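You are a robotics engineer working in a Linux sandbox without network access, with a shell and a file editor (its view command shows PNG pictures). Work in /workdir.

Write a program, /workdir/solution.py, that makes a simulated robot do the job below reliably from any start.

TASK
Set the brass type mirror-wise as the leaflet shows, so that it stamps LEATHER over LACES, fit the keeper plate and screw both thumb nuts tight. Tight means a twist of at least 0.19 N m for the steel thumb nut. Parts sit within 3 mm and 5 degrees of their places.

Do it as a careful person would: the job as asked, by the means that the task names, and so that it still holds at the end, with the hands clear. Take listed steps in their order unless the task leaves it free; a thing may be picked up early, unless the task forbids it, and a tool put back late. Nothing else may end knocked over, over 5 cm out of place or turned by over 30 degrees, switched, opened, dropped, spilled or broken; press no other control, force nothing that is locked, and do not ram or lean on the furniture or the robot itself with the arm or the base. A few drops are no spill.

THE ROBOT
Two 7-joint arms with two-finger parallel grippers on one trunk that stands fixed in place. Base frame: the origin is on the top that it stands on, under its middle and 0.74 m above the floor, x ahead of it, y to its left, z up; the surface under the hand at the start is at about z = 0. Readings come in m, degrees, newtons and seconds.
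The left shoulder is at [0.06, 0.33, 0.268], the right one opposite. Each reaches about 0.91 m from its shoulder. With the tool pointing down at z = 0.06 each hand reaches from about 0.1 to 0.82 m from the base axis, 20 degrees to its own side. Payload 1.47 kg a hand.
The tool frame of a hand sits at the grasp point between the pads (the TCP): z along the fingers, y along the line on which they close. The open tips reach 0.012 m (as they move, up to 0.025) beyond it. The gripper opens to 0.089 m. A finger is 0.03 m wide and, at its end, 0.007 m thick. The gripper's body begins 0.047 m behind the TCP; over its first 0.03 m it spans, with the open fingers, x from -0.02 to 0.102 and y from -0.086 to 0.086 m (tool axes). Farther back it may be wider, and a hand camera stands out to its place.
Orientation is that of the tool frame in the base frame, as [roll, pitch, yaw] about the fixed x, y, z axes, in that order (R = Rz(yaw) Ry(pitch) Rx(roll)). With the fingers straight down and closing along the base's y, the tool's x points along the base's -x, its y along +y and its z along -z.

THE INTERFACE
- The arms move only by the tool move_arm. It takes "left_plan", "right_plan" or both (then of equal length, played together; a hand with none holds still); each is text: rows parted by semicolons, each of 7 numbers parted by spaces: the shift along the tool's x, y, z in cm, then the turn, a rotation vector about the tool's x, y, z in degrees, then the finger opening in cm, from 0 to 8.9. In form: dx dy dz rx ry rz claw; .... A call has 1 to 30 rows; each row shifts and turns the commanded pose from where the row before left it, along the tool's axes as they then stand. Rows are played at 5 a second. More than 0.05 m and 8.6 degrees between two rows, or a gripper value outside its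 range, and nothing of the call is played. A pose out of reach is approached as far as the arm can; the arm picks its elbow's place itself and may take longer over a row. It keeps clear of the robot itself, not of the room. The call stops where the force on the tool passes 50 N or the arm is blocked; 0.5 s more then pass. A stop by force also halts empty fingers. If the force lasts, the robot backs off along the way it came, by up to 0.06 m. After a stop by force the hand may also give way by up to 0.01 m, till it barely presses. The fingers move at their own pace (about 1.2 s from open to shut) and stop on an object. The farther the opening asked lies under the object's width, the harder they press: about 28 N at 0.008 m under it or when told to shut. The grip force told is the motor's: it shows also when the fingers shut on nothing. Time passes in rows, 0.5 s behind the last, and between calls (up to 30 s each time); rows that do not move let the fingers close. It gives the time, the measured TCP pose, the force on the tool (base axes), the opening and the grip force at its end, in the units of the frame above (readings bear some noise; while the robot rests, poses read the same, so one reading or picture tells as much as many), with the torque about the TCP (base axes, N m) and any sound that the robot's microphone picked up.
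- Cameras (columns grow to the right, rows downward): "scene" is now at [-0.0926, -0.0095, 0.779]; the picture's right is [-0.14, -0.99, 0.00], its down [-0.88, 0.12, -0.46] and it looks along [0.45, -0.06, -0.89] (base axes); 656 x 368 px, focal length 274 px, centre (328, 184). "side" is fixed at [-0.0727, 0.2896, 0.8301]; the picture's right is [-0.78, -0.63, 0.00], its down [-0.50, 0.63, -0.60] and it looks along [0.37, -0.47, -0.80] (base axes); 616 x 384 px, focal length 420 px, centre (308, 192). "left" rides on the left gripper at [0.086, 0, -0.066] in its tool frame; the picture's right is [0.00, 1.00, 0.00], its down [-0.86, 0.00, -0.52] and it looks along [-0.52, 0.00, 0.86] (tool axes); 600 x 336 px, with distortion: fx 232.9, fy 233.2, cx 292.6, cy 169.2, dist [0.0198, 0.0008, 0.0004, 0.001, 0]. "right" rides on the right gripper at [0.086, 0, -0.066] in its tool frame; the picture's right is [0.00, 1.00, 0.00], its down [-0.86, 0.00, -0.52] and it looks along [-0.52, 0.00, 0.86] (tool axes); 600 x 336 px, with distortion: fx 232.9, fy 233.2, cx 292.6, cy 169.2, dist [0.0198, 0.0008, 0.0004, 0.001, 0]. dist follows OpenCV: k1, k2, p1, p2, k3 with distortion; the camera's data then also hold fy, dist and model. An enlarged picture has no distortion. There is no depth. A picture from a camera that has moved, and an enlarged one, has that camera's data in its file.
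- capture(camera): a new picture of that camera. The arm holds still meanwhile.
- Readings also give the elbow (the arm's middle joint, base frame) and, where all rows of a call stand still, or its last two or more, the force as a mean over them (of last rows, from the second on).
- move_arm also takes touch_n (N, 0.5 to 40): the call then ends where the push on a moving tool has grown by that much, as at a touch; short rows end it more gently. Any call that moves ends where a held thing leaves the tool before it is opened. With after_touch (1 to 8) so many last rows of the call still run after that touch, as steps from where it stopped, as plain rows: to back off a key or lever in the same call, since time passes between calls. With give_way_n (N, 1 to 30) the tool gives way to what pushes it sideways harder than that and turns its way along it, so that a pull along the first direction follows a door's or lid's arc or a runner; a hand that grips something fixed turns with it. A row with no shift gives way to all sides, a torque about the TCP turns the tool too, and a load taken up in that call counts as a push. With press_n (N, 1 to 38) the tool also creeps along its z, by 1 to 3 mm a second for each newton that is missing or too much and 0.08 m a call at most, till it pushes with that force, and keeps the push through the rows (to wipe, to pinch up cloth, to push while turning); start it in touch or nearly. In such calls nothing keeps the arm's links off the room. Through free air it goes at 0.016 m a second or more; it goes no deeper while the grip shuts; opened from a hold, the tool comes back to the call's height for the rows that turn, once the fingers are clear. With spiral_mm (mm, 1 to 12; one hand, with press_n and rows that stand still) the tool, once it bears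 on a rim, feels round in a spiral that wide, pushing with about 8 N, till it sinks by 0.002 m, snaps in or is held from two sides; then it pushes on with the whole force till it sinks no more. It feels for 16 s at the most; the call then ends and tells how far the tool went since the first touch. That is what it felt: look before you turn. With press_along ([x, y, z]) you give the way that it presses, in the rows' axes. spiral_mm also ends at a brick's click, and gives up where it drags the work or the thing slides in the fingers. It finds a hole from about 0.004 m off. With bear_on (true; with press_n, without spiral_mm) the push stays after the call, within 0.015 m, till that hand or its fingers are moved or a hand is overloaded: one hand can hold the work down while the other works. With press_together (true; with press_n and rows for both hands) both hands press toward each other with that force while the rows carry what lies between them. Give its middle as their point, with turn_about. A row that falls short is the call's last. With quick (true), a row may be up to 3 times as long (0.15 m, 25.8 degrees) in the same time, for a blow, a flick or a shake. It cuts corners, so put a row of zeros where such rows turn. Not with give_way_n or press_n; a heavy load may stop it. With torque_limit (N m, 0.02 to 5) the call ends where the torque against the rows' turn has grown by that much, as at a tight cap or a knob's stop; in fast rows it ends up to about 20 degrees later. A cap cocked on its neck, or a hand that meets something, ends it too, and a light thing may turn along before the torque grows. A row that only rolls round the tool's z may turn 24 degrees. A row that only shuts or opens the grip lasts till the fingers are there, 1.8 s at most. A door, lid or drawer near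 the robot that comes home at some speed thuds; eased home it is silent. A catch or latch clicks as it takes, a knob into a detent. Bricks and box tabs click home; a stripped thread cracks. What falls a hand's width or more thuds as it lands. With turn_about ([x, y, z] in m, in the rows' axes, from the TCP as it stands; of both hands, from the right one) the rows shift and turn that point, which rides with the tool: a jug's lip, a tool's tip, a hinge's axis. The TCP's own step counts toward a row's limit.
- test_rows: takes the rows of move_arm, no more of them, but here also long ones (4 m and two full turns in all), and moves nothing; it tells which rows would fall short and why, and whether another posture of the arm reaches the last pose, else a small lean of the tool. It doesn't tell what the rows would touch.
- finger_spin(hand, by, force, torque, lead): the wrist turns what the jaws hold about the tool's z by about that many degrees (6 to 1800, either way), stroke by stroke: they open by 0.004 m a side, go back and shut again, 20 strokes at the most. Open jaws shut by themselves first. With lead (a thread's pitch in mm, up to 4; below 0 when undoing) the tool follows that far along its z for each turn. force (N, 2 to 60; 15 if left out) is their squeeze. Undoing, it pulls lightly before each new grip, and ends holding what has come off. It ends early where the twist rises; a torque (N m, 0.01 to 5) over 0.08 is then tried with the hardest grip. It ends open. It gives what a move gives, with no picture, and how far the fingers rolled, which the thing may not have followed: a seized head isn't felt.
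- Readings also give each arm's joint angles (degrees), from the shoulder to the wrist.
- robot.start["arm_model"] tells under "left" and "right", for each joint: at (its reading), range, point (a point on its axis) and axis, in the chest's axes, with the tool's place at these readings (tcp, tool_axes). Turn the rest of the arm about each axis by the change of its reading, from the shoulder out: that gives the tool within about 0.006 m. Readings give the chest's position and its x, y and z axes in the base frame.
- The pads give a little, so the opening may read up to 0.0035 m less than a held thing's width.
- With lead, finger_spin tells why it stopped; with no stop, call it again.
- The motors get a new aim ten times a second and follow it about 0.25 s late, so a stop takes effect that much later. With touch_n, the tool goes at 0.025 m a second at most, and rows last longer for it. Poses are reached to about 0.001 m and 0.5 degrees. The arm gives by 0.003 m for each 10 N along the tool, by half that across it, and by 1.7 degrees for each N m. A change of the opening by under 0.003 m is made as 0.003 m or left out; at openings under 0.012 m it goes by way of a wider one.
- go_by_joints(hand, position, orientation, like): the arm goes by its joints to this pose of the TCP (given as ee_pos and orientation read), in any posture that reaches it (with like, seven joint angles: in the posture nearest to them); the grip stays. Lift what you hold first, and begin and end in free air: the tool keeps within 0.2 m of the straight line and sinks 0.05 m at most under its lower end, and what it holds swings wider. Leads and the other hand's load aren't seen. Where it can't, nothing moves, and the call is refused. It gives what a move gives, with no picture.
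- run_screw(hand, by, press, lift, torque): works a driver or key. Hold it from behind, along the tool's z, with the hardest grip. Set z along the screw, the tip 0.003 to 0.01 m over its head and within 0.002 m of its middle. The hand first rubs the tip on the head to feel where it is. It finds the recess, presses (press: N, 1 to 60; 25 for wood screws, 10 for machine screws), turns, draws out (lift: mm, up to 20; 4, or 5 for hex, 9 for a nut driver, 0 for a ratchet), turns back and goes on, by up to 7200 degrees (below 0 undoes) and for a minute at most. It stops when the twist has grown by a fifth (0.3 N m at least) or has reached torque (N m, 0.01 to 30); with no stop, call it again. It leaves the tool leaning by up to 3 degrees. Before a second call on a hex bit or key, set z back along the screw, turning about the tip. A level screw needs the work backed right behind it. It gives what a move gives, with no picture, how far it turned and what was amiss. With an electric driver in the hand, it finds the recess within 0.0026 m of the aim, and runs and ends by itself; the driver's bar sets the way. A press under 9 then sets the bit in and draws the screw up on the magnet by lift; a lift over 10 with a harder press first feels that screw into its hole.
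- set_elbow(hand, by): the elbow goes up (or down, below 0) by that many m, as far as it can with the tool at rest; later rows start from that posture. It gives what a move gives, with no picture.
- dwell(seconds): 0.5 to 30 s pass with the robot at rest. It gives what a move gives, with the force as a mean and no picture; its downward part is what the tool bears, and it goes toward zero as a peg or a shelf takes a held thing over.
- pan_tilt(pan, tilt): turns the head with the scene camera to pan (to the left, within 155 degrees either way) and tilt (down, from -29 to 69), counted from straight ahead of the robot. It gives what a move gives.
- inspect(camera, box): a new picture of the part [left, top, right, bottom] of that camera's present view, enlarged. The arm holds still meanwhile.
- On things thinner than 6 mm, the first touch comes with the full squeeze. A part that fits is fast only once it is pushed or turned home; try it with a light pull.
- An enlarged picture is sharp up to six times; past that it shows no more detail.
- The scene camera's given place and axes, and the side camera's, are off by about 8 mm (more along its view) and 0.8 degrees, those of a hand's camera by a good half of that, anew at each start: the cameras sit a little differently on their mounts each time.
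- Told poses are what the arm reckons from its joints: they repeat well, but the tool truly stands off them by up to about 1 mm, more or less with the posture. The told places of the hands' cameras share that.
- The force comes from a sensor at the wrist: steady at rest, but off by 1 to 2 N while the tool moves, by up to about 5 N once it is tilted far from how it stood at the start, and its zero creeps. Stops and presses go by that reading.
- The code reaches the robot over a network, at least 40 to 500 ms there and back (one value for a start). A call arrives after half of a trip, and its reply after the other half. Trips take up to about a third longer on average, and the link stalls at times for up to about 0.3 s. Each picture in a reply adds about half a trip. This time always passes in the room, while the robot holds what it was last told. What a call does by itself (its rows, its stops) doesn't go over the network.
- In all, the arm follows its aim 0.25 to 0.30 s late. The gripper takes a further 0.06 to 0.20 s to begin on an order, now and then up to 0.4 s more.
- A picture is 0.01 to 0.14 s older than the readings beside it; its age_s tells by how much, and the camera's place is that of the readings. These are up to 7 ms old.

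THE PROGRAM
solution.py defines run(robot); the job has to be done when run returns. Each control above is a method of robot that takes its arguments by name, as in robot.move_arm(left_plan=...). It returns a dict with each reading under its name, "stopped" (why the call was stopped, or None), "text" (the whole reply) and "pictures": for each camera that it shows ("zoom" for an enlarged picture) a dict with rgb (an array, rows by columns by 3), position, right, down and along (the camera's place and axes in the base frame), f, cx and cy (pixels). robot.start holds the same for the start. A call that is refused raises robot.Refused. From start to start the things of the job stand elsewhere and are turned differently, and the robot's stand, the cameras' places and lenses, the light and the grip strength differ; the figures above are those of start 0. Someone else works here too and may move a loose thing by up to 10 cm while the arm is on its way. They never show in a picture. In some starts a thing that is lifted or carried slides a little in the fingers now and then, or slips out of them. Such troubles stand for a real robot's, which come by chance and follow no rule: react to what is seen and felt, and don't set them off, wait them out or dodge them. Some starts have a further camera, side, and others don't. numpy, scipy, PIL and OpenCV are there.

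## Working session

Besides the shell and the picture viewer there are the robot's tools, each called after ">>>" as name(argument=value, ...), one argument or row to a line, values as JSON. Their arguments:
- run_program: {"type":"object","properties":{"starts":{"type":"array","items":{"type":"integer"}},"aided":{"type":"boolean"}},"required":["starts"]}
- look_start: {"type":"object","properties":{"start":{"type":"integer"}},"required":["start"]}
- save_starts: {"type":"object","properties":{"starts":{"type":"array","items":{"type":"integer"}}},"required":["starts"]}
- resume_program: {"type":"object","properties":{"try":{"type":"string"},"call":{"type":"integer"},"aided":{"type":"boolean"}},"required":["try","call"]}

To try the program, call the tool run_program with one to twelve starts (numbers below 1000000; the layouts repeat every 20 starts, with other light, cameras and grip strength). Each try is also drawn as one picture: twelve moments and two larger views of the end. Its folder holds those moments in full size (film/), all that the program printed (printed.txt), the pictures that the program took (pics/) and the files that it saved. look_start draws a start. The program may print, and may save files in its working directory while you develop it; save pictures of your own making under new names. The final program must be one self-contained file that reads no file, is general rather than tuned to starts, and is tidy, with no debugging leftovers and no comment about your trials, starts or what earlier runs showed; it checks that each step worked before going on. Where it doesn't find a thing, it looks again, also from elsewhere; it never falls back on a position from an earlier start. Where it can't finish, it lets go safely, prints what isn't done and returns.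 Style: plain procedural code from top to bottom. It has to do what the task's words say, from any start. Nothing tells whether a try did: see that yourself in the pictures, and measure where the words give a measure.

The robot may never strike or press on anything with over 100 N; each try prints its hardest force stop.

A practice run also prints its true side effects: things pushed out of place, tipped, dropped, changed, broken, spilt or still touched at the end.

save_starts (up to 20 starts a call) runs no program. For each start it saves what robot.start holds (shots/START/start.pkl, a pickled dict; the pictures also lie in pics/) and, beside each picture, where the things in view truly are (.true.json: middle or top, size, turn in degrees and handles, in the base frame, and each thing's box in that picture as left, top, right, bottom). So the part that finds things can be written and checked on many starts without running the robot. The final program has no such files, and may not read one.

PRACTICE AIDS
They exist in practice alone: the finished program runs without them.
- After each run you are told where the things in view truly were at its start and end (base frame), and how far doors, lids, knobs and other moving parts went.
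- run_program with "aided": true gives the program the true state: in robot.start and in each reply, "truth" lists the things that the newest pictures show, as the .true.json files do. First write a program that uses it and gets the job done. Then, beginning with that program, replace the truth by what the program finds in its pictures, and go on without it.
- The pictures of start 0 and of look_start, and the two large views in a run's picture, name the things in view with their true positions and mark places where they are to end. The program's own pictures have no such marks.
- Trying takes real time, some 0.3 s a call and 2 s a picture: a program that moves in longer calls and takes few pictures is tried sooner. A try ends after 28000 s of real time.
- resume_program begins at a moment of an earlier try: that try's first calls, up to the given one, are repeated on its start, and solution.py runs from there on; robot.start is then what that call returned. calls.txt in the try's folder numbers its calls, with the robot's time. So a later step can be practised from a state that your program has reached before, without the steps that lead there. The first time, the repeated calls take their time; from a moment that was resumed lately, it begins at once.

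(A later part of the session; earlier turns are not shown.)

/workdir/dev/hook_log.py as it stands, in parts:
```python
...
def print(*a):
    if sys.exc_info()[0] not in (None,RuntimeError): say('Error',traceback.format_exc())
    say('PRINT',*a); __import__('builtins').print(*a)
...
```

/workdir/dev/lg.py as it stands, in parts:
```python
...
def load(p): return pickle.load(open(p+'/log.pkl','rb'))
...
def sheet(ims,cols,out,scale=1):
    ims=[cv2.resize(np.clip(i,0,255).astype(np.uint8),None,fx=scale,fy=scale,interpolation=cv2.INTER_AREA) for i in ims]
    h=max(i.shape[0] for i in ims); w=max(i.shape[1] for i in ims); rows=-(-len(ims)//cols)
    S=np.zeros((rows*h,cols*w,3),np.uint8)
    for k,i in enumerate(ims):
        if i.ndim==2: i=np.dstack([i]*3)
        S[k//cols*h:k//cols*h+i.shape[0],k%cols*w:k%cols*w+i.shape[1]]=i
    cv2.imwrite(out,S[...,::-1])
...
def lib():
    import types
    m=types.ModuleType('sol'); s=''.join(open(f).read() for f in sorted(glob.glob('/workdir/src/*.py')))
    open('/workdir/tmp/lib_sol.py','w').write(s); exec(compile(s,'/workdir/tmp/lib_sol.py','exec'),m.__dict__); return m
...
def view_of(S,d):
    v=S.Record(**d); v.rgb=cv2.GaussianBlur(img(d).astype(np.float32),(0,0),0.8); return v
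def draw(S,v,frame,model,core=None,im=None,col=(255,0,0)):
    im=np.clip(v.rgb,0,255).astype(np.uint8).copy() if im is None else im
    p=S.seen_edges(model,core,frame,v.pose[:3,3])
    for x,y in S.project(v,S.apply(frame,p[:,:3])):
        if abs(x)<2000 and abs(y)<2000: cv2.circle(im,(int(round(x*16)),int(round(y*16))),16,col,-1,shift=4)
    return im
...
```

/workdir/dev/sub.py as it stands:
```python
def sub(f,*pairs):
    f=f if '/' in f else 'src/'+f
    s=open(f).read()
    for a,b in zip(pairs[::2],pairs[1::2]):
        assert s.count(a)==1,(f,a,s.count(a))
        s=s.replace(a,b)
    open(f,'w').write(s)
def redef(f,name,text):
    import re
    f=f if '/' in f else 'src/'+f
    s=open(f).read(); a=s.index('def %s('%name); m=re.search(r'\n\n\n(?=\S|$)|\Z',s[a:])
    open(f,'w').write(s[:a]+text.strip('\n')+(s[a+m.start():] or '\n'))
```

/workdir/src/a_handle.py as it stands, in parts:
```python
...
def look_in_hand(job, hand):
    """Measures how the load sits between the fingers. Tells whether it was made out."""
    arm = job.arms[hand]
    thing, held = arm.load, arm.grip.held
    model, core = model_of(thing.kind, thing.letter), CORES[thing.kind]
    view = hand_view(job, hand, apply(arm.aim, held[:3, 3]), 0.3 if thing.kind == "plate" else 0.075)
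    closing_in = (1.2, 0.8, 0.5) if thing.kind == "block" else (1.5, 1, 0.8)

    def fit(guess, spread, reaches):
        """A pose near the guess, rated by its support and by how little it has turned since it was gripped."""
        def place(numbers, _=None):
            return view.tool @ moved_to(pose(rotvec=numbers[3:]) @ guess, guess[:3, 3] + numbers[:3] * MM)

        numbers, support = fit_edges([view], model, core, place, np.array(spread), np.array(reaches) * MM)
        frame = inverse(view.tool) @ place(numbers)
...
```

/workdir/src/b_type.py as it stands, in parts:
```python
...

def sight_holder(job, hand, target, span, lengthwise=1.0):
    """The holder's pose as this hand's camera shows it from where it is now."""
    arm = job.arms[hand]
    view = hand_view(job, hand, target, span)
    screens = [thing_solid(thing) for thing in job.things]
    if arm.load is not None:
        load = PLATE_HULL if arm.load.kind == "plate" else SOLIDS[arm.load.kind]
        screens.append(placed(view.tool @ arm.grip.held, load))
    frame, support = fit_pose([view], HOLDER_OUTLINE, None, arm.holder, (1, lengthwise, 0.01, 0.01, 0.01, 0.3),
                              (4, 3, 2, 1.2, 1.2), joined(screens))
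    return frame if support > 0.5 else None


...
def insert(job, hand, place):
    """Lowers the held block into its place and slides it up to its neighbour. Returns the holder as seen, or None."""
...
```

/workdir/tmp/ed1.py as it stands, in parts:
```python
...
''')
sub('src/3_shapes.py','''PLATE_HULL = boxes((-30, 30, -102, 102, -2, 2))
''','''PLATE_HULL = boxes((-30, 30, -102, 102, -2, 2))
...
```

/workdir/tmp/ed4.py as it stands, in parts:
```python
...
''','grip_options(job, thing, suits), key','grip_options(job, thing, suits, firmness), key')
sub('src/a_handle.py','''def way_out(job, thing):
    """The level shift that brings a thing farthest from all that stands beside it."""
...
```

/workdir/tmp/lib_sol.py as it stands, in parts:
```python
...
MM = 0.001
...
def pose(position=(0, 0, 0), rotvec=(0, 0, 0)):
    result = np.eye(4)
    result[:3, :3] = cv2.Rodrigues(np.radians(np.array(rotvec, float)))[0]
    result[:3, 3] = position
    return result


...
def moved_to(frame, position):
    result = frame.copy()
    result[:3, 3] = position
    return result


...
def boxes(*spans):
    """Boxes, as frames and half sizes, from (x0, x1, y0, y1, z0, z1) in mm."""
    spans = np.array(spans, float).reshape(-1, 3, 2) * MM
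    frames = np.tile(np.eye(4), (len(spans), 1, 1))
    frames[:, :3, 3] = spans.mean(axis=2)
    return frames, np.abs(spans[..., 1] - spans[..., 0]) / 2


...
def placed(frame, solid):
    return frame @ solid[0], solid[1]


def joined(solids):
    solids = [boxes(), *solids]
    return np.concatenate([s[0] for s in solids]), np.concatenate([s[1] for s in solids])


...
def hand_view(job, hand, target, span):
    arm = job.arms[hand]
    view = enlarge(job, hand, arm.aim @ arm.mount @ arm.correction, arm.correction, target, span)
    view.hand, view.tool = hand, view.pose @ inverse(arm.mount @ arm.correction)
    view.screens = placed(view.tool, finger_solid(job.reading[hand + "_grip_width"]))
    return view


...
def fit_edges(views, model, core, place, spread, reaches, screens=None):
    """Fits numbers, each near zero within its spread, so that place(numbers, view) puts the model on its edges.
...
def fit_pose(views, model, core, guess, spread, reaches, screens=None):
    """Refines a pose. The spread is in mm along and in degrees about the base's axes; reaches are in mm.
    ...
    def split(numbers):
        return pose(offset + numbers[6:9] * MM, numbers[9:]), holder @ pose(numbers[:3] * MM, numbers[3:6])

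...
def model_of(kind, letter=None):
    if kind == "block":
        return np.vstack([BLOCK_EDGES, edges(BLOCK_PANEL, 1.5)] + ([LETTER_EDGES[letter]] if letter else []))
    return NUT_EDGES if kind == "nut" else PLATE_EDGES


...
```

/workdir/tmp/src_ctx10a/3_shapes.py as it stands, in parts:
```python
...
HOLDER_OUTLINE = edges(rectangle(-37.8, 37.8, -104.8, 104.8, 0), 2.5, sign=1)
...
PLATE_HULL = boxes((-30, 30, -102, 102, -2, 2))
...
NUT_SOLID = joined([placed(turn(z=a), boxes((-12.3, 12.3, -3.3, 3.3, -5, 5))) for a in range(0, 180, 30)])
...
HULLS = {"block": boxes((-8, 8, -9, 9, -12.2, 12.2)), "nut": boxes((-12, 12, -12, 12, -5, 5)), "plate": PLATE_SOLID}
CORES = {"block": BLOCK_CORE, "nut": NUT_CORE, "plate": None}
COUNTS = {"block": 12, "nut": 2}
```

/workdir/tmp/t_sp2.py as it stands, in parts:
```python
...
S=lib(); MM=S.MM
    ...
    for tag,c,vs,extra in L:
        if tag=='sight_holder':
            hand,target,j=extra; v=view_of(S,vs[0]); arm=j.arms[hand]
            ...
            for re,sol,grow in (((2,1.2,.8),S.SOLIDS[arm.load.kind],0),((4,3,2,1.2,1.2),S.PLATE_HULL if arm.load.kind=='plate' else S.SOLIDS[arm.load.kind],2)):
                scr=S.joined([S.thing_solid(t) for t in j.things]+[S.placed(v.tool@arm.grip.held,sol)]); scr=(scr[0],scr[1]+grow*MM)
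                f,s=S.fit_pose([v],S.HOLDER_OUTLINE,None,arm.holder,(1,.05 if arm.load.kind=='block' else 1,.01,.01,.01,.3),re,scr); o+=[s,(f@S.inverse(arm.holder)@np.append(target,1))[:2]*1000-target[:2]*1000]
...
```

```bash
cd /workdir && sed -i 's|scr=S.joined(\[S.thing_solid(t) for t in j.things\]+\[S.placed(v.tool@arm.grip.held,sol)\]); scr=(scr\[0\],scr\[1\]+grow\*MM)|scr=S.joined([S.thing_solid(t) for t in j.things]); scr=S.joined([(scr[0],scr[1]+grow*MM),S.placed(v.tool@arm.grip.held,sol)])|; s/ or k==.plate.//' tmp/t_sp2.py && (timeout 550 python3 tmp/t_sp2.py '039*' '040*' > tmp/m_a.txt & timeout 550 python3 tmp/t_sp2.py '041*' '042*' > tmp/m_b.txt; wait); cat tmp/m_a.txt tmp/m_b.txt; grep -n "def thing_solid" -A22 src/4_motion.py
```

```text
sight block 143 [0.89 0.92 0.94 0.97 0.97 0.99] [0.9  0.92 0.95 0.97 0.97 0.99] diff [0.   0.01 0.03 0.04] n [[55.0, 58.0, 67.0], [0.0, 0.0, 0.0]]
sight plate 12 [0.62 0.63 0.64 0.68 0.74 0.9 ] [0.9  0.9  0.9  0.91 0.92 0.96] diff [0.22 0.36 0.4  0.41] n [[22.0, 22.0, 22.5], [9.0, 9.0, 25.5]]
   0.72 [ 0.52 -0.23] 0.96 [ 0.17 -0.18] ('039_start302', 825, (23, 27))
   0.90 [-0.21 -0.04] 0.91 [ 0.12 -0.01] ('039_start304', 857, (39, 9))
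   0.62 [-0.69 -0.29] 0.94 [-0.29 -0.39] ('040_start316', 856, (23, 26))
   0.84 [ 0.02 -0.02] 0.90 [ 0.35 -0.07] ('040_start319', 1041, (23, 26))
sight nut 22 [0.75 0.77 0.79 0.85 0.93 0.99] [0.98 0.98 0.98 0.99 0.99 1.  ] diff [0.03 0.22 0.43 0.55] n [[38.0, 38.15, 77.0], [2.0, 3.0, 22.5]]
   1.00 [-0.5  -0.89] 1.00 [-0.46 -0.34] ('040_start313', 1106, (41, 3))
sight block 219 [0.   0.81 0.83 0.91 0.96 0.99] [0.67 0.81 0.83 0.93 0.97 0.99] diff [0.   0.01 0.04 1.71] n [[54.0, 58.0, 70.0], [0.0, 0.0, 0.0]]
   0.00 [-0.35 -0.01] 0.67 [-2.06 -0.07] ('042_start327', 860, (73, 8))
sight plate 16 [0.52 0.54 0.56 0.63 0.7  0.87] [0.69 0.71 0.72 0.76 0.81 0.94] diff [0.16 0.33 1.13 1.45] n [[21.0, 21.0, 22.5], [9.0, 9.0, 26.0]]
   0.52 [ 0.65 -1.19] 0.86 [-0.8  -1.16] ('042_start324', 1016, (23, 26))
   0.87 [-0.58 -0.3 ] 0.94 [-0.22 -0.22] ('042_start326', 974, (22, 9))
   0.67 [-0.18 -0.25] 0.69 [-0.06 -0.28] ('042_start329', 698, (23, 26))
sight nut 33 [0.44 0.54 0.63 0.81 0.89 0.94] [0.92 0.94 0.95 0.97 0.98 1.  ] diff [0.07 0.36 1.29 1.49] n [[38.0, 39.6, 67.0], [2.0, 2.6, 21.0]]
   0.94 [ 0.12 -0.53] 1.00 [ 0.19 -0.23] ('041_start317', 1328, (42, 3))
   0.98 [-0.43 -0.38] 1.00 [-0.41 -0.01] ('041_start337', 1780, (63, 2))
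   0.74 [-0.16  0.93] 0.99 [-1.64  0.87] ('042_start321', 1259, (79, 3))
   0.99 [-0.09 -0.41] 1.00 [-0.09 -0.04] ('042_start322', 1098, (41, 3))
   0.44 [-1.06 -1.33] 1.00 [-2.23 -1.27] ('042_start327', 2346, (75, 23))
   0.89 [ 0.18 -0.68] 1.00 [ 0.2  -0.38] ('042_start329', 766, (40, 3))
45:def thing_solid(thing):
46-    return placed(thing.pose, SOLIDS[thing.kind])
47-
48-
49-def fixtures(job):
50-    return joined([TABLE_SOLID, placed(job.bench, joined([BOARD_SOLID, RESTS_SOLID])),
51-                   placed(job.holder, HOLDER_SOLID)])
52-
53-
54-def surroundings(job, without=None):
55-    return joined([fixtures(job)] + [thing_solid(thing) for thing in job.things if thing is not without])
56-
57-
58-def obstacles(job, hand, without=None):
59-    """All that this hand must keep clear of."""
60-    return joined([surroundings(job, without), ROBOT_SOLID, placed(job.leaflet, LEAFLET_SOLID),
61-                   placed(job.bench, ROOM_SOLID), placed(park_pose(job, other(hand)), hand_solid(OPEN))])
62-
63-
64-def park_pose(job, hand):
65-    return tool_down((0.36, job.bench[1, 3] + 0.52 * SIDE[hand], 0.2), 180)
66-
67-
```

```bash
cd /workdir && grep -n "sight_holder(" src/*.py && python3 - <<'EOF'
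import sys; sys.path.insert(0,'dev')
from sub import *
redef('src/b_type.py','sight_holder','''def sight_holder(job, hand, target, span, lengthwise=1.0):
    """The holder's pose as the camera of this hand, which holds a load, shows it from where it is now."""
    arm = job.arms[hand]
    view = hand_view(job, hand, target, span)
    screens = [placed(thing.pose, SCREENS[thing.kind]) for thing in job.things]
    screens.append(placed(view.tool @ arm.grip.held, SCREENS[arm.load.kind]))
    frame, support = fit_pose([view], HOLDER_OUTLINE, None, arm.holder, (1, lengthwise, 0.01, 0.01, 0.01, 0.3),
                              (4, 3, 2, 1.2, 1.2), joined(screens))
    return frame if support > 0.5 else None
''')
sub('src/3_shapes.py','''CORES = {''','''SCREENS = {"block": boxes((-10, 10, -11.5, 11.5, -12.2, 14)), "nut": NUT_SOLID, "plate": PLATE_HULL}
CORES = {''')
EOF
sed -n 10,26p src/b_type.py
python3 - <<'EOF'
import re
s=open('/workdir/tmp/t_sp2.py').read()
a=s.index("                scr=S.joined([S.thing_solid"); b=s.index("\n",a)
s=s[:a]+"                D=S.SCREENS if grow else S.SOLIDS; scr=S.joined([S.placed(t.pose,D[t.kind]) for t in j.things]+[S.placed(v.tool@arm.grip.held,D[arm.load.kind])])"+s[b:]
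open('/workdir/tmp/t_sp2.py','w').write(s)
EOF
(timeout 550 python3 tmp/t_sp2.py '039*' '040*' > tmp/m_a.txt & timeout 550 python3 tmp/t_sp2.py '041*' '042*' > tmp/m_b.txt; wait); cat tmp/m_a.txt tmp/m_b.txt
```

```text
src/b_type.py:14:def sight_holder(job, hand, target, span, lengthwise=1.0):
src/b_type.py:50:        holder = sight_holder(job, hand, (job.holder @ place.local)[:3, 3], 0.17, 0.05)
src/c_plate.py:18:        holder = sight_holder(job, hand, job.holder[:3, 3], 0.35)
src/d_nuts.py:33:        holder = sight_holder(job, hand, nut_seat(job.holder, 0.7 * side), 0.17)
                                 name=f"letter {k + 1} of {word}"))
    return places


def sight_holder(job, hand, target, span, lengthwise=1.0):
    """The holder's pose as the camera of this hand, which holds a load, shows it from where it is now."""
    arm = job.arms[hand]
    view = hand_view(job, hand, target, span)
    screens = [placed(thing.pose, SCREENS[thing.kind]) for thing in job.things]
    screens.append(placed(view.tool @ arm.grip.held, SCREENS[arm.load.kind]))
    frame, support = fit_pose([view], HOLDER_OUTLINE, None, arm.holder, (1, lengthwise, 0.01, 0.01, 0.01, 0.3),
                              (4, 3, 2, 1.2, 1.2), joined(screens))
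    return frame if support > 0.5 else None


def feel_for_fit(job, hand):
    """Lets the load, which bears on a rim, feel round in a small spiral until it sinks."""
sight block 143 [0.89 0.92 0.94 0.97 0.97 0.99] [0.91 0.95 0.96 0.97 0.97 0.99] diff [0.   0.01 0.03 0.04] n [[55.0, 58.0, 67.0], [0.0, 0.0, 0.0]]
sight plate 12 [0.62 0.63 0.64 0.68 0.74 0.9 ] [0.9  0.9  0.9  0.9  0.91 0.96] diff [0.23 0.36 0.41 0.42] n [[22.0, 22.0, 22.0], [9.0, 9.0, 25.5]]
   0.72 [ 0.52 -0.23] 0.96 [ 0.17 -0.18] ('039_start302', 825, (23, 27))
   0.90 [-0.21 -0.04] 0.90 [ 0.14 -0.01] ('039_start304', 857, (22, 9))
   0.62 [-0.69 -0.29] 0.94 [-0.28 -0.4 ] ('040_start316', 856, (22, 26))
   0.84 [ 0.02 -0.02] 0.90 [ 0.35 -0.07] ('040_start319', 1041, (23, 26))
sight nut 22 [0.75 0.77 0.79 0.85 0.93 0.99] [0.92 0.93 0.95 0.99 0.99 1.  ] diff [0.02 0.06 0.12 0.16] n [[38.0, 38.15, 67.0], [19.0, 19.0, 22.5]]
sight block 219 [0.   0.81 0.83 0.91 0.96 0.99] [0.67 0.83 0.92 0.95 0.97 0.99] diff [0.   0.01 0.04 1.71] n [[54.0, 58.0, 70.0], [0.0, 0.0, 0.0]]
   0.00 [-0.35 -0.01] 0.67 [-2.06 -0.07] ('042_start327', 860, (73, 8))
sight plate 16 [0.52 0.54 0.56 0.63 0.7  0.87] [0.69 0.71 0.72 0.76 0.82 0.93] diff [0.15 0.33 1.12 1.45] n [[20.0, 20.75, 22.0], [9.0, 9.0, 26.0]]
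   0.52 [ 0.65 -1.19] 0.86 [-0.79 -1.15] ('042_start324', 1016, (23, 27))
   0.87 [-0.58 -0.3 ] 0.94 [-0.22 -0.22] ('042_start326', 974, (22, 9))
   0.67 [-0.18 -0.25] 0.69 [-0.06 -0.28] ('042_start329', 698, (23, 26))
sight nut 33 [0.44 0.54 0.63 0.81 0.89 0.94] [0.85 0.85 0.85 0.85 0.92 1.  ] diff [0.03 0.1  1.29 1.5 ] n [[38.0, 39.6, 63.0], [18.0, 19.6, 22.0]]
   0.74 [-0.16  0.93] 0.98 [-1.65  0.74] ('042_start321', 1259, (79, 24))
   0.44 [-1.06 -1.33] 1.00 [-2.23 -1.27] ('042_start327', 2346, (75, 23))
```

```bash
cd /workdir && cat > tmp/t_ih3.py <<'EOF'
import sys,glob,collections; sys.path.insert(0,'dev')
from lg import *
S=lib(); MM=S.MM
import __main__; __main__.Record=S.Record
np.set_printoptions(precision=2,suppress=True,linewidth=200)
ims=[]; R=collections.defaultdict(list)
for r in sorted(sum((glob.glob('runs/'+p) for p in sys.argv[1:]),[])):
    L,J=load(r)
    for tag,c,vs,extra in L:
        if tag=='inhand':
            hand,j,held=extra; v=view_of(S,vs[0]); t=j.arms[hand].load
            model,core=S.model_of(t.kind,t.letter),S.CORES[t.kind]
            o=[]
            for last in ((0.5,) if t.kind=='block' else (0.8,1.2)):
                def place(n,_=None): return v.tool@S.moved_to(S.pose(rotvec=n[3:])@held,held[:3,3]+n[:3]*MM)
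                n,s=S.fit_edges([v],model,core,place,np.array([.3]*6),np.array([1.2,last])*MM); o.append(s)
            R[t.kind].append((*o,r[5:],c))
            if t.kind=='plate': ims.append((o[0],draw(S,v,v.tool@held,model)))
for k,v in R.items():
    print(k,len(v),np.percentile([x[0] for x in v],[0,1,2,5,10,50])); print(sorted(v)[:6])
ims.sort(key=lambda x:x[0]); sheet([i for _,i in ims[:4]],2,'tmp/sp.png',1.3)
EOF
python3 tmp/t_ih3.py '039*' '04*'
```

```text
block 554 [0.64 0.68 0.71 0.73 0.77 0.86]
[(0.6410256410256411, '042_start326', 854), (0.660377358490566, '040_start316', 455), (0.6696428571428571, '040_start313', 799), (0.6724137931034483, '042_start326', 406), (0.6777777777777778, '042_start323', 811), (0.6826923076923077, '042_start320', 691)]
plate 28 [0.56 0.57 0.58 0.61 0.64 0.72]
[(0.5595567867036011, 0.7728531855955678, '041_start337', 1138), (0.604221635883905, 0.7572559366754618, '040_start313', 1042), (0.6099706744868035, 0.9090909090909091, '042_start334', 1048), (0.6513157894736842, 0.7664473684210527, '041_start331', 1086), (0.6637426900584795, 0.6988304093567251, '040_start312', 986), (0.6637426900584795, 0.827485380116959, '042_start335', 2411)]
nut 73 [0.72 0.74 0.76 0.79 0.84 0.93]
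[(0.7222222222222222, 0.8444444444444444, '042_start323', 1115), (0.7472527472527473, 0.8021978021978022, '042_start335', 2476), (0.7802197802197802, 0.7802197802197802, '042_start335', 2504), (0.7840909090909091, 0.8181818181818182, '040_start319', 1108), (0.7901234567901234, 0.8518518518518519, '042_start329', 877), (0.7926829268292683, 0.9146341463414634, '042_start329', 818)]
```

View /workdir/tmp/sp.png

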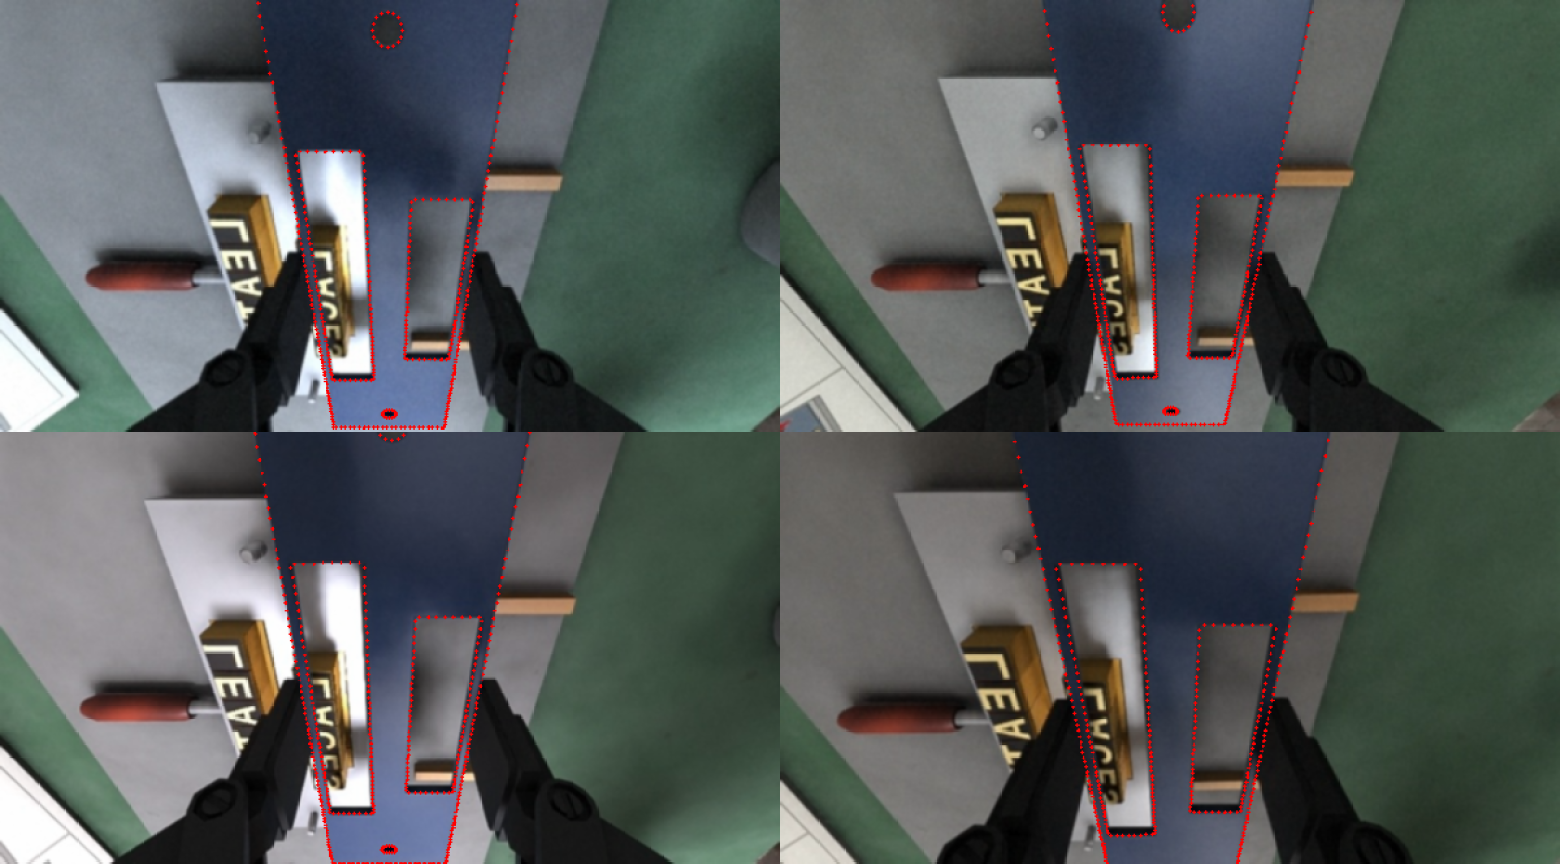

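```bash
cd /workdir && python3 - <<'EOF'
import sys; sys.path.insert(0,'dev')
from sub import *
sub('src/a_handle.py','''    closing_in = (1.2, 0.8, 0.5) if thing.kind == "block" else (1.5, 1, 0.8)''','''    closing_in = {"block": (1.2, 0.8, 0.5), "nut": (1.5, 1, 0.8), "plate": (1.5, 1.2, 1.2)}[thing.kind]''')
EOF
awk 'length>120' src/*.py; python3 dev/build.py dev/hook_log.py; python3 -m pyflakes solution.py 2>&1 | head; python3 -c "import ast;ast.parse(open('solution.py').read())"; cat dev/build.py
```

```text
python3.13: No module named pyflakes
import sys,glob
s=''.join(open(f).read() for f in sorted(glob.glob('/workdir/src/*.py'))).rstrip()+'\n'
for h in sys.argv[1:]: s+='\n\n'+open(h).read()
open('/workdir/solution.py','w').write(s)
compile(s,'solution.py','exec')
```

>>> run_program(
  starts=[327,335,347,349],
)

```text
start 327: the program ran to its end; ended at 2659 s after 1574 calls; force stops 0; side effects: none; picture: runs/043_start327/film.png
truly, at the start (base frame, m): type holder middle [0.339, 0.065, 0.029], turned -90.0 degrees; letter l block middle [0.476, -0.134, 0.011], turned 64.0 degrees; letter e block middle [0.44, 0.166, 0.026], turned -170.0 degrees; letter a block middle [0.387, -0.219, 0.026], turned -113.0 degrees; letter t block middle [0.246, 0.231, 0.026], turned 180.0 degrees; letter h block middle [0.467, 0.051, 0.011], turned -90.0 degrees; letter e block middle [0.383, 0.242, 0.026], turned 65.0 degrees; letter r block middle [0.478, -0.089, 0.008], turned 157.0 degrees; letter l block middle [0.21, 0.278, 0.026], turned 120.0 degrees; letter a block middle [0.398, -0.138, 0.026], turned 89.0 degrees; letter c block middle [0.318, 0.197, 0.026], turned 149.0 degrees; letter e block middle [0.172, -0.103, 0.026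], turned -116.0 degrees; letter s block middle [0.47, 0.264, 0.008], turned 145.0 degrees; blue keeper plate middle [0.2, 0.065, 0.024], turned -90.0 degrees; steel thumb nut middle [0.266, 0.39, 0.005], turned 21.0 degrees; steel thumb nut middle [0.294, -0.189, 0.019], turned -9.0 degrees
truly, at the end (base frame, m): type holder middle [0.338, 0.065, 0.029], turned -90.0 degrees; letter l block middle [0.282, 0.033, 0.034], turned -90.0 degrees; letter e block middle [0.316, 0.032, 0.034], turned -90.0 degrees; letter a block middle [0.282, 0.049, 0.034], turned -90.0 degrees; letter t block middle [0.317, 0.064, 0.034], turned -90.0 degrees; letter h block middle [0.317, 0.08, 0.034], turned -91.0 degrees; letter e block middle [0.317, 0.097, 0.034], turned -91.0 degrees; letter r block middle [0.317, 0.113, 0.034], turned -90.0 degrees; letter l block middle [0.316, 0.016, 0.034], turned -90.0 degrees; letter a block middle [0.317, 0.048, 0.034], turned -90.0 degrees; letter c block middle [0.282, 0.065, 0.034], turned -90.0 degrees; letter e block middle [0.283, 0.081, 0.034], turned -90.0 degrees; letter s block middle [0.283, 0.097, 0.034], turned -90.0 degrees; blue keeper plate middle [0.299, 0.065, 0.032], turned -90.0 degrees; steel thumb nut middle [0.3, 0.153, 0.039], turned 37.0 degrees; steel thumb nut middle [0.299, -0.023, 0.039], turned -7.0 degrees
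The type is set, the keeper plate is on and both thumb nuts are tight.

start 335: the program ran to its end; ended at 1993 s after 1023 calls; force stops 0; side effects: none; picture: runs/043_start335/film.png
truly, at the start (base frame, m): type holder middle [0.389, -0.071, 0.029], turned -91.0 degrees; letter l block middle [0.481, -0.28, 0.026], turned -144.0 degrees; letter e block middle [0.537, -0.162, 0.012], turned -159.0 degrees; letter a block middle [0.358, -0.31, 0.026], turned -10.0 degrees; letter t block middle [0.269, 0.087, 0.026], turned 177.0 degrees; letter h block middle [0.53, -0.048, 0.011], turned 115.0 degrees; letter e block middle [0.451, 0.119, 0.026], turned -20.0 degrees; letter r block middle [0.426, -0.201, 0.026], turned 87.0 degrees; letter l block middle [0.271, 0.164, 0.026], turned 127.0 degrees; letter a block middle [0.464, -0.216, 0.026], turned -4.0 degrees; letter c block middle [0.409, 0.086, 0.026], turned -110.0 degrees; letter e block middle [0.448, -0.327, 0.026], turned -5.0 degrees; letter s block middle [0.497, 0.133, 0.026], turned 72.0 degrees; blue keeper plate middle [0.25, -0.07, 0.024], turned -91.0 degrees; steel thumb nut middle [0.344, 0.136, 0.019], turned 128.0 degrees; steel thumb nut middle [0.218, -0.241, 0.019], turned -117.0 degrees
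truly, at the end (base frame, m): type holder middle [0.389, -0.072, 0.029], turned -91.0 degrees; letter l block middle [0.366, -0.12, 0.034], turned -91.0 degrees; letter e block middle [0.333, -0.056, 0.034], turned -91.0 degrees; letter a block middle [0.333, -0.088, 0.034], turned -91.0 degrees; letter t block middle [0.367, -0.072, 0.034], turned -91.0 degrees; letter h block middle [0.367, -0.056, 0.034], turned -91.0 degrees; letter e block middle [0.367, -0.104, 0.034], turned -91.0 degrees; letter r block middle [0.368, -0.023, 0.034], turned -91.0 degrees; letter l block middle [0.332, -0.104, 0.034], turned -91.0 degrees; letter a block middle [0.367, -0.088, 0.034], turned -91.0 degrees; letter c block middle [0.333, -0.072, 0.034], turned -91.0 degrees; letter e block middle [0.367, -0.04, 0.034], turned -91.0 degrees; letter s block middle [0.333, -0.039, 0.034], turned -91.0 degrees; blue keeper plate middle [0.349, -0.072, 0.032], turned -91.0 degrees; steel thumb nut middle [0.351, 0.016, 0.039], turned 124.0 degrees; steel thumb nut middle [0.349, -0.16, 0.039], turned -102.0 degrees
The type is set, the keeper plate is on and both thumb nuts are tight.

start 347: the program ran to its end; ended at 2978 s after 1592 calls; force stops 0; side effects: none; picture: runs/043_start347/film.png
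truly, at the start (base frame, m): type holder middle [0.339, 0.065, 0.029], turned -90.0 degrees; letter l block middle [0.476, -0.134, 0.011], turned 64.0 degrees; letter e block middle [0.44, 0.166, 0.026], turned -170.0 degrees; letter a block middle [0.387, -0.219, 0.026], turned -113.0 degrees; letter t block middle [0.246, 0.231, 0.026], turned 180.0 degrees; letter h block middle [0.467, 0.051, 0.011], turned -90.0 degrees; letter e block middle [0.383, 0.242, 0.026], turned 65.0 degrees; letter r block middle [0.478, -0.089, 0.008], turned 157.0 degrees; letter l block middle [0.21, 0.278, 0.026], turned 120.0 degrees; letter a block middle [0.398, -0.138, 0.026], turned 89.0 degrees; letter c block middle [0.318, 0.197, 0.026], turned 149.0 degrees; letter e block middle [0.172, -0.103, 0.026], turned -116.0 degrees; letter s block middle [0.47, 0.264, 0.008], turned 145.0 degrees; blue keeper plate middle [0.2, 0.065, 0.024], turned -90.0 degrees; steel thumb nut middle [0.266, 0.39, 0.005], turned 21.0 degrees; steel thumb nut middle [0.294, -0.189, 0.019], turned -9.0 degrees
truly, at the end (base frame, m): type holder middle [0.34, 0.064, 0.029], turned -92.0 degrees; letter l block middle [0.283, 0.034, 0.034], turned -92.0 degrees; letter e block middle [0.317, 0.033, 0.034], turned -91.0 degrees; letter t block middle [0.318, 0.065, 0.034], turned -91.0 degrees; letter h block middle [0.318, 0.081, 0.034], turned -91.0 degrees; letter e block middle [0.318, 0.097, 0.034], turned -91.0 degrees; letter r block middle [0.319, 0.113, 0.034], turned -91.0 degrees; letter l block middle [0.316, 0.017, 0.034], turned -92.0 degrees; letter a block middle [0.317, 0.049, 0.034], turned -91.0 degrees; letter c block middle [0.284, 0.066, 0.034], turned -91.0 degrees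; letter e block middle [0.284, 0.082, 0.034], turned -91.0 degrees; letter s block middle [0.284, 0.098, 0.034], turned -91.0 degrees; blue keeper plate middle [0.3, 0.066, 0.032], turned -91.0 degrees; steel thumb nut middle [0.303, 0.153, 0.039], turned -169.0 degrees; steel thumb nut middle [0.298, -0.023, 0.039], turned -18.0 degrees; yellow duster middle [0.262, 0.609, 0.023], its own corners [[0.371, 0.635, 0.002], [0.277, 0.618, 0.001], [0.185, 0.518, 0.001], [0.283, 0.638, 0.062]], 20% lying open
The type is set, the keeper plate is on and both thumb nuts are tight.

start 349: the program ran to its end; ended at 2479 s after 1561 calls; force stops 0; side effects: none; picture: runs/043_start349/film.png
truly, at the start (base frame, m): type holder middle [0.389, 0.015, 0.029], turned -90.0 degrees; letter l block middle [0.485, -0.161, 0.026], turned -19.0 degrees; letter e block middle [0.508, 0.195, 0.012], turned 32.0 degrees; letter a block middle [0.33, -0.157, 0.026], turned -76.0 degrees; letter t block middle [0.355, 0.343, 0.008], turned 131.0 degrees; letter h block middle [0.392, -0.143, 0.026], turned 140.0 degrees; letter e block middle [0.449, 0.215, 0.026], turned -50.0 degrees; letter r block middle [0.45, -0.2, 0.026], turned -90.0 degrees; letter l block middle [0.275, 0.22, 0.026], turned 79.0 degrees; letter a block middle [0.474, -0.116, 0.026], turned 34.0 degrees; letter c block middle [0.361, 0.16, 0.026], turned 86.0 degrees; letter e block middle [0.385, -0.271, 0.026], turned -170.0 degrees; letter s block middle [0.398, 0.201, 0.026], turned 9.0 degrees; blue keeper plate middle [0.25, 0.015, 0.024], turned -90.0 degrees; steel thumb nut middle [0.267, 0.27, 0.019], turned 31.0 degrees; steel thumb nut middle [0.317, -0.312,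 0.005], turned -67.0 degrees
truly, at the end (base frame, m): type holder middle [0.389, 0.015, 0.029], turned -90.0 degrees; letter l block middle [0.367, -0.034, 0.034], turned -91.0 degrees; letter e block middle [0.367, 0.046, 0.034], turned -90.0 degrees; letter a block middle [0.367, -0.002, 0.034], turned -90.0 degrees; letter t block middle [0.367, 0.014, 0.034], turned -90.0 degrees; letter h block middle [0.367, 0.03, 0.034], turned -90.0 degrees; letter e block middle [0.367, -0.018, 0.034], turned -90.0 degrees; letter r block middle [0.367, 0.062, 0.034], turned -90.0 degrees; letter l block middle [0.333, -0.018, 0.034], turned -90.0 degrees; letter a block middle [0.333, -0.002, 0.034], turned -90.0 degrees; letter c block middle [0.333, 0.014, 0.034], turned -90.0 degrees; letter e block middle [0.333, 0.03, 0.034], turned -90.0 degrees; letter s block middle [0.333, 0.047, 0.034], turned -90.0 degrees; blue keeper plate middle [0.35, 0.015, 0.032], turned -90.0 degrees; steel thumb nut middle [0.35, 0.103, 0.039], turned -30.0 degrees; steel thumb nut middle [0.35, -0.073, 0.039], turned -68.0 degrees
The type is set, the keeper plate is on and both thumb nuts are tight.
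```

View /workdir/runs/043_start347/film.png

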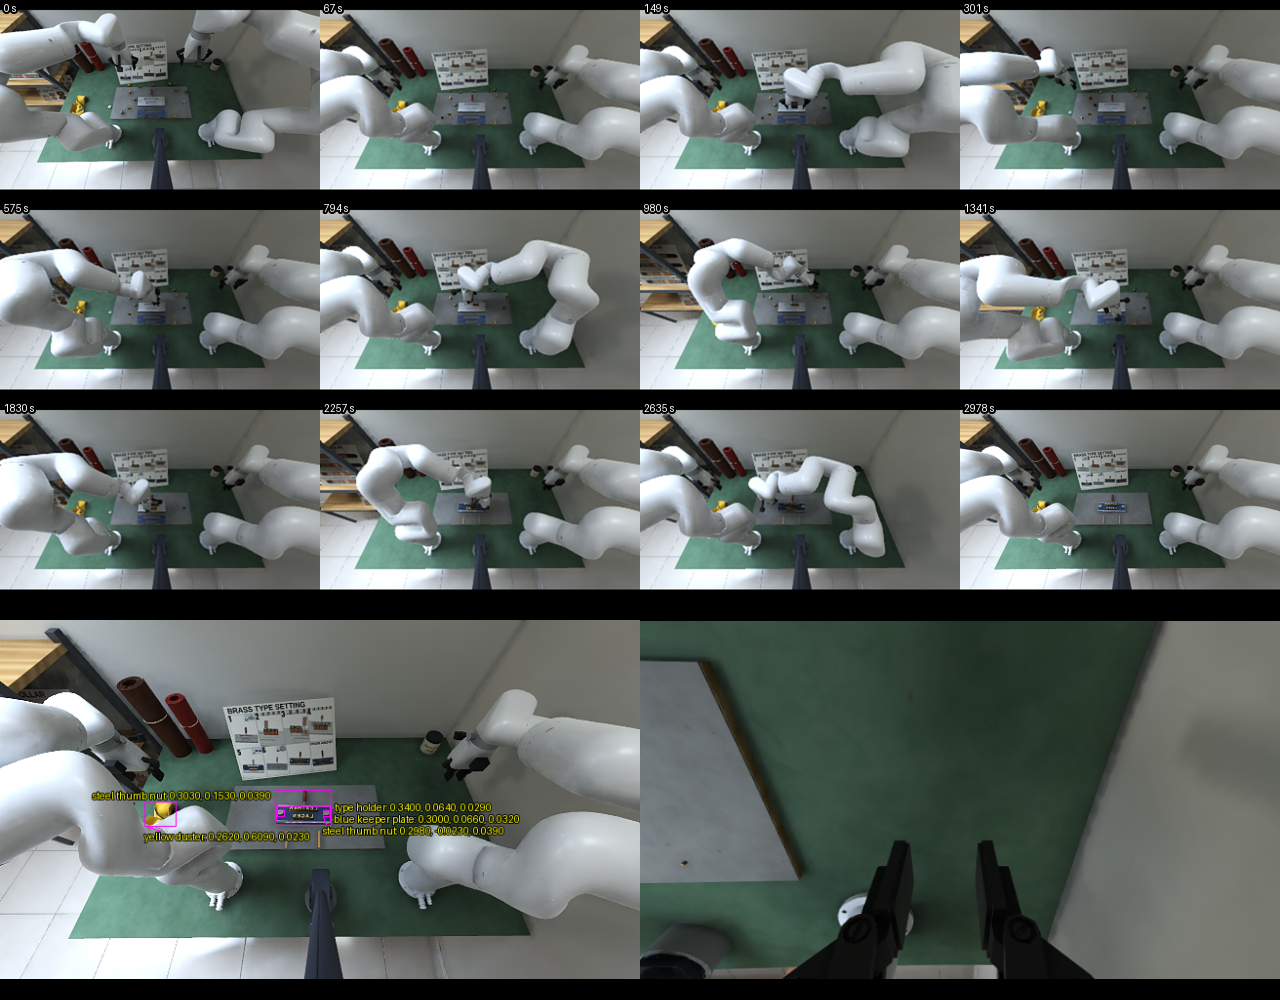

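```bash
cd /workdir; cat dev/brief.sh; for r in runs/043*; do echo == $r; grep -c . $r/log.txt; grep -E "LOST|FAILED|Error|SOUND|False|end cpu" $r/log.txt | grep -v "sits False . None" | cut -c1-170 | head -30; done; ls runs/043_start347/film
```

```text
#!/bin/bash
# brief.sh run : the unusual lines of a log
grep -E "LOST|FAULT|PRINT|drag|spiral|FAILED|False|SOUND|cross|out of reach|None$|Error|end cpu|= tighten|nut_on|= examine_plate" $1/log.txt | grep -v "overviews False" | cut -c1-${2:-150}
== runs/043_start327
389
  92.6 c74  overviews False
 118.5 c93  overviews False
 389.8 c265 overviews False
 498.1 c343   = insert FAILED
 571.2 c386   LOST block [316.8  19.1  69.9]
 571.2 c386   = insert FAILED
1068.2 c722         SOUND heard: thud
1070.0 c722       LOST block [ 355.  -129.1  130.3]
1099.5 c747 overviews False
2117.6 c1338    LOST nut [367.  333.9  50. ]
2210.9 c1399= start_nut False
2658.5 c1574end cpu 342 elbow -0.48 peak MB 182
== runs/043_start335
261
 111.0 c78  overviews False
 136.9 c95  overviews False
 468.1 c318   = pick False w88.1
 468.1 c318 overviews False
1993.0 c1023end cpu 155 elbow -0.39 peak MB 170
== runs/043_start347
417
 111.4 c76  overviews False
 142.8 c96  overviews False
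 397.5 c254 overviews False
1365.9 c852     = pick False w88.0
1365.9 c852 overviews False
2448.1 c1393= start_nut False
2977.8 c1592end cpu 221 elbow -0.48 peak MB 184
== runs/043_start349
397
  88.9 c75  overviews False
 111.7 c93  overviews False
 341.6 c277   LOST block [275.6 221.7  93.5]
 341.6 c277   = insert FAILED
 445.4 c359     LOST block [449.4 214.8  65.9]
 445.4 c359   = pick False w10.4
 588.7 c468         SOUND heard: thud
 590.4 c468       LOST block [333.2 226.3 118.4]
 682.0 c539         SOUND heard: thud
 683.2 c539       LOST block [372.1 268.3 110.3]
 713.2 c564 overviews False
 760.5 c597       LOST block [387.2 285.3  56.8]
1187.5 c923       LOST block [355.8 287.4 111. ]
1216.9 c949 overviews False
1638.8 c1284= start_nut False
1802.0 c1393  LOST nut [ 383.6 -158.    91.6]
1802.0 c1393= start_nut False
2479.4 c1561end cpu 226 elbow -0.42 peak MB 183
00_0s.png
01_67s.png
02_149s.png
03_301s.png
04_575s.png
05_794s.png
06_980s.png
07_1341s.png
08_1830s.png
09_2257s.png
10_2635s.png
11_2978s.png
```

```bash
cd /workdir && ls runs/043_start347/pics | grep png | tail -8; python3 - <<'EOF'
import glob,cv2,numpy as np
f=sorted(glob.glob('/workdir/runs/043_start347/pics/*zoom*.png'),key=lambda p:int(p.split('/')[-1].split('_')[0]))
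print(len(f),f[-8:])
ims=[cv2.imread(p) for p in f[-6:]]
ims=[cv2.resize(i,(600,336)) for i in ims]
cv2.imwrite('/workdir/tmp/sp.png',np.vstack([np.hstack(ims[k:k+2]) for k in (0,2,4)]))
EOF
tail -32 runs/043_start347/log.txt | cut -c1-190
```

```text
931_zoom.png
936_zoom.png
951_zoom.png
962_zoom.png
965_zoom.png
968_zoom.png
980_zoom.png
995_zoom.png
306 ['/workdir/runs/043_start347/pics/1606_zoom.png', '/workdir/runs/043_start347/pics/1618_zoom.png', '/workdir/runs/043_start347/pics/1619_zoom.png', '/workdir/runs/043_start347/pics/1654_zoom.png', '/workdir/runs/043_start347/pics/1657_zoom.png', '/workdir/runs/043_start347/pics/1660_zoom.png', '/workdir/runs/043_start347/pics/1663_zoom.png', '/workdir/runs/043_start347/pics/1666_zoom.png']
2599.9 c1473      move right {'touch_n': 4} err [-0.2 -0.1  3. ] F [-0.5 -0.6  0.8] w23.0 TOUCH
2618.9 c1486    = examine [336.4 215. ] -> nut None [337.7 215.9  25.7] tilt90 yaw165.0 s0.93
2618.9 c1486rearrange nut None [337.7 215.9  25.7] tilt90 yaw165.0 s0.93
2618.9 c1486  pick nut None [337.7 215.9  25.7] tilt90 yaw165.0 s0.93 | right w25 open34 tilt10 cost3.5 held [-11.  -0.  23.]
2643.1 c1496      move right {'touch_n': 10} err [-0.5  0.8  0.5] F [-0.6 -0.4 -0.2] w23.0 
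2644.6 c1497  = pick True w23.0
2644.6 c1497  put_down right
2654.2 c1504    in hand True shift [-0.1  0.6 -0. ] rot [0.  0.2 0.1] sup 0.89 
2660.2 c1506      move right {'touch_n': 4} err [-0.1 -0.7  3.1] F [-1.1 -0.7  1.1] w23.0 TOUCH
2688.9 c1526    = examine [366.6 274.9] -> nut None [367.5 272.7  19. ] tilt0 yaw73.3 s1.26
2688.9 c1526pick nut None [367.5 272.7  19. ] tilt0 yaw73.3 s1.26 | left w25 open34 tilt0 cost1.2 held [-0.  0. 23.]
2709.2 c1536    move left {'touch_n': 10} err [ 0.1  0.4 -0.6] F [-0.2  0.2 -0.7] w24.3 
2710.8 c1537= pick True w23.0
2710.8 c1537start_nut 1
2716.2 c1542  in hand True shift [-2.5 -0.1 -0.3] rot [-0. -0. -0.] sup 0.83 
2716.2 c1543  = sight_holder [-0.   0.2  0. ] [-0.   0.  -0.1] sup 1.00 
2727.0 c1548    move left {'touch_n': 5} err [-0.8  0.1  6.8] F [-1.1  1.4  0.1] w23.0 TOUCH
2727.0 c1548= start_nut True
2727.0 c1548tighten left
2727.0 c1549  spin {'hand': 'left', 'by': 360, 'lead': 1, 'torque': 0.28} z 66.9 [303.8 153.2] j7 -167.0 None {'fingers rolled': 360.0, 'strokes': 3} strokes: 3
2750.4 c1552  spin {'hand': 'left', 'by': 360, 'lead': 1, 'torque': 0.28} z 60.9 [303.3 153.5] j7 -166.3 None {'fingers rolled': 360.0, 'strokes': 3} strokes: 3
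2782.1 c1555  spin {'hand': 'left', 'by': 360, 'lead': 1, 'torque': 0.28} z 61.5 [303.1 152.9] j7 -166.3 None {'fingers rolled': 360.0, 'strokes': 3} strokes: 3
2813.5 c1558  spin {'hand': 'left', 'by': 360, 'lead': 1, 'torque': 0.28} z 60.7 [303.1 153.3] j7 -166.7 None {'fingers rolled': 360.0, 'strokes': 3} strokes: 3
2845.2 c1561  spin {'hand': 'left', 'by': 360, 'lead': 1, 'torque': 0.28} z 61.7 [303.3 152.9] j7 -166.8 None {'fingers rolled': 360.0, 'strokes': 3} strokes: 3
2876.5 c1564  spin {'hand': 'left', 'by': 360, 'lead': 1, 'torque': 0.28} z 61.5 [303.2 152.9] j7 -166.5 None {'fingers rolled': 360.0, 'strokes': 3} strokes: 3
2907.9 c1567  spin {'hand': 'left', 'by': 360, 'lead': 1, 'torque': 0.28} z 62.2 [303.5 152.7] j7 -18.1 the twist at the wrist rose to the torque asked for {'fingers rolled': 10.0, 'strokes'
2931.5 c1570  spin {'hand': 'left', 'by': 360, 'lead': 1, 'torque': 0.28} z 62.0 [303.7 152.4] j7 -20.2 the twist at the wrist rose to the torque asked for {'fingers rolled': 1.0, 'strokes':
2949.9 c1573= tighten tight
2956.8 c1579= track_holder [0.8 0.5 0. ] [ 0.   0.  -1.3]
2968.6 c1588= nut_on_stud nut None [303.7 152.9  38.9] tilt1 yaw-24.8 s1.16
2968.6 c1588PRINT The type is set, the keeper plate is on and both thumb nuts are tight.
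2977.8 c1592end cpu 221 elbow -0.48 peak MB 184
```

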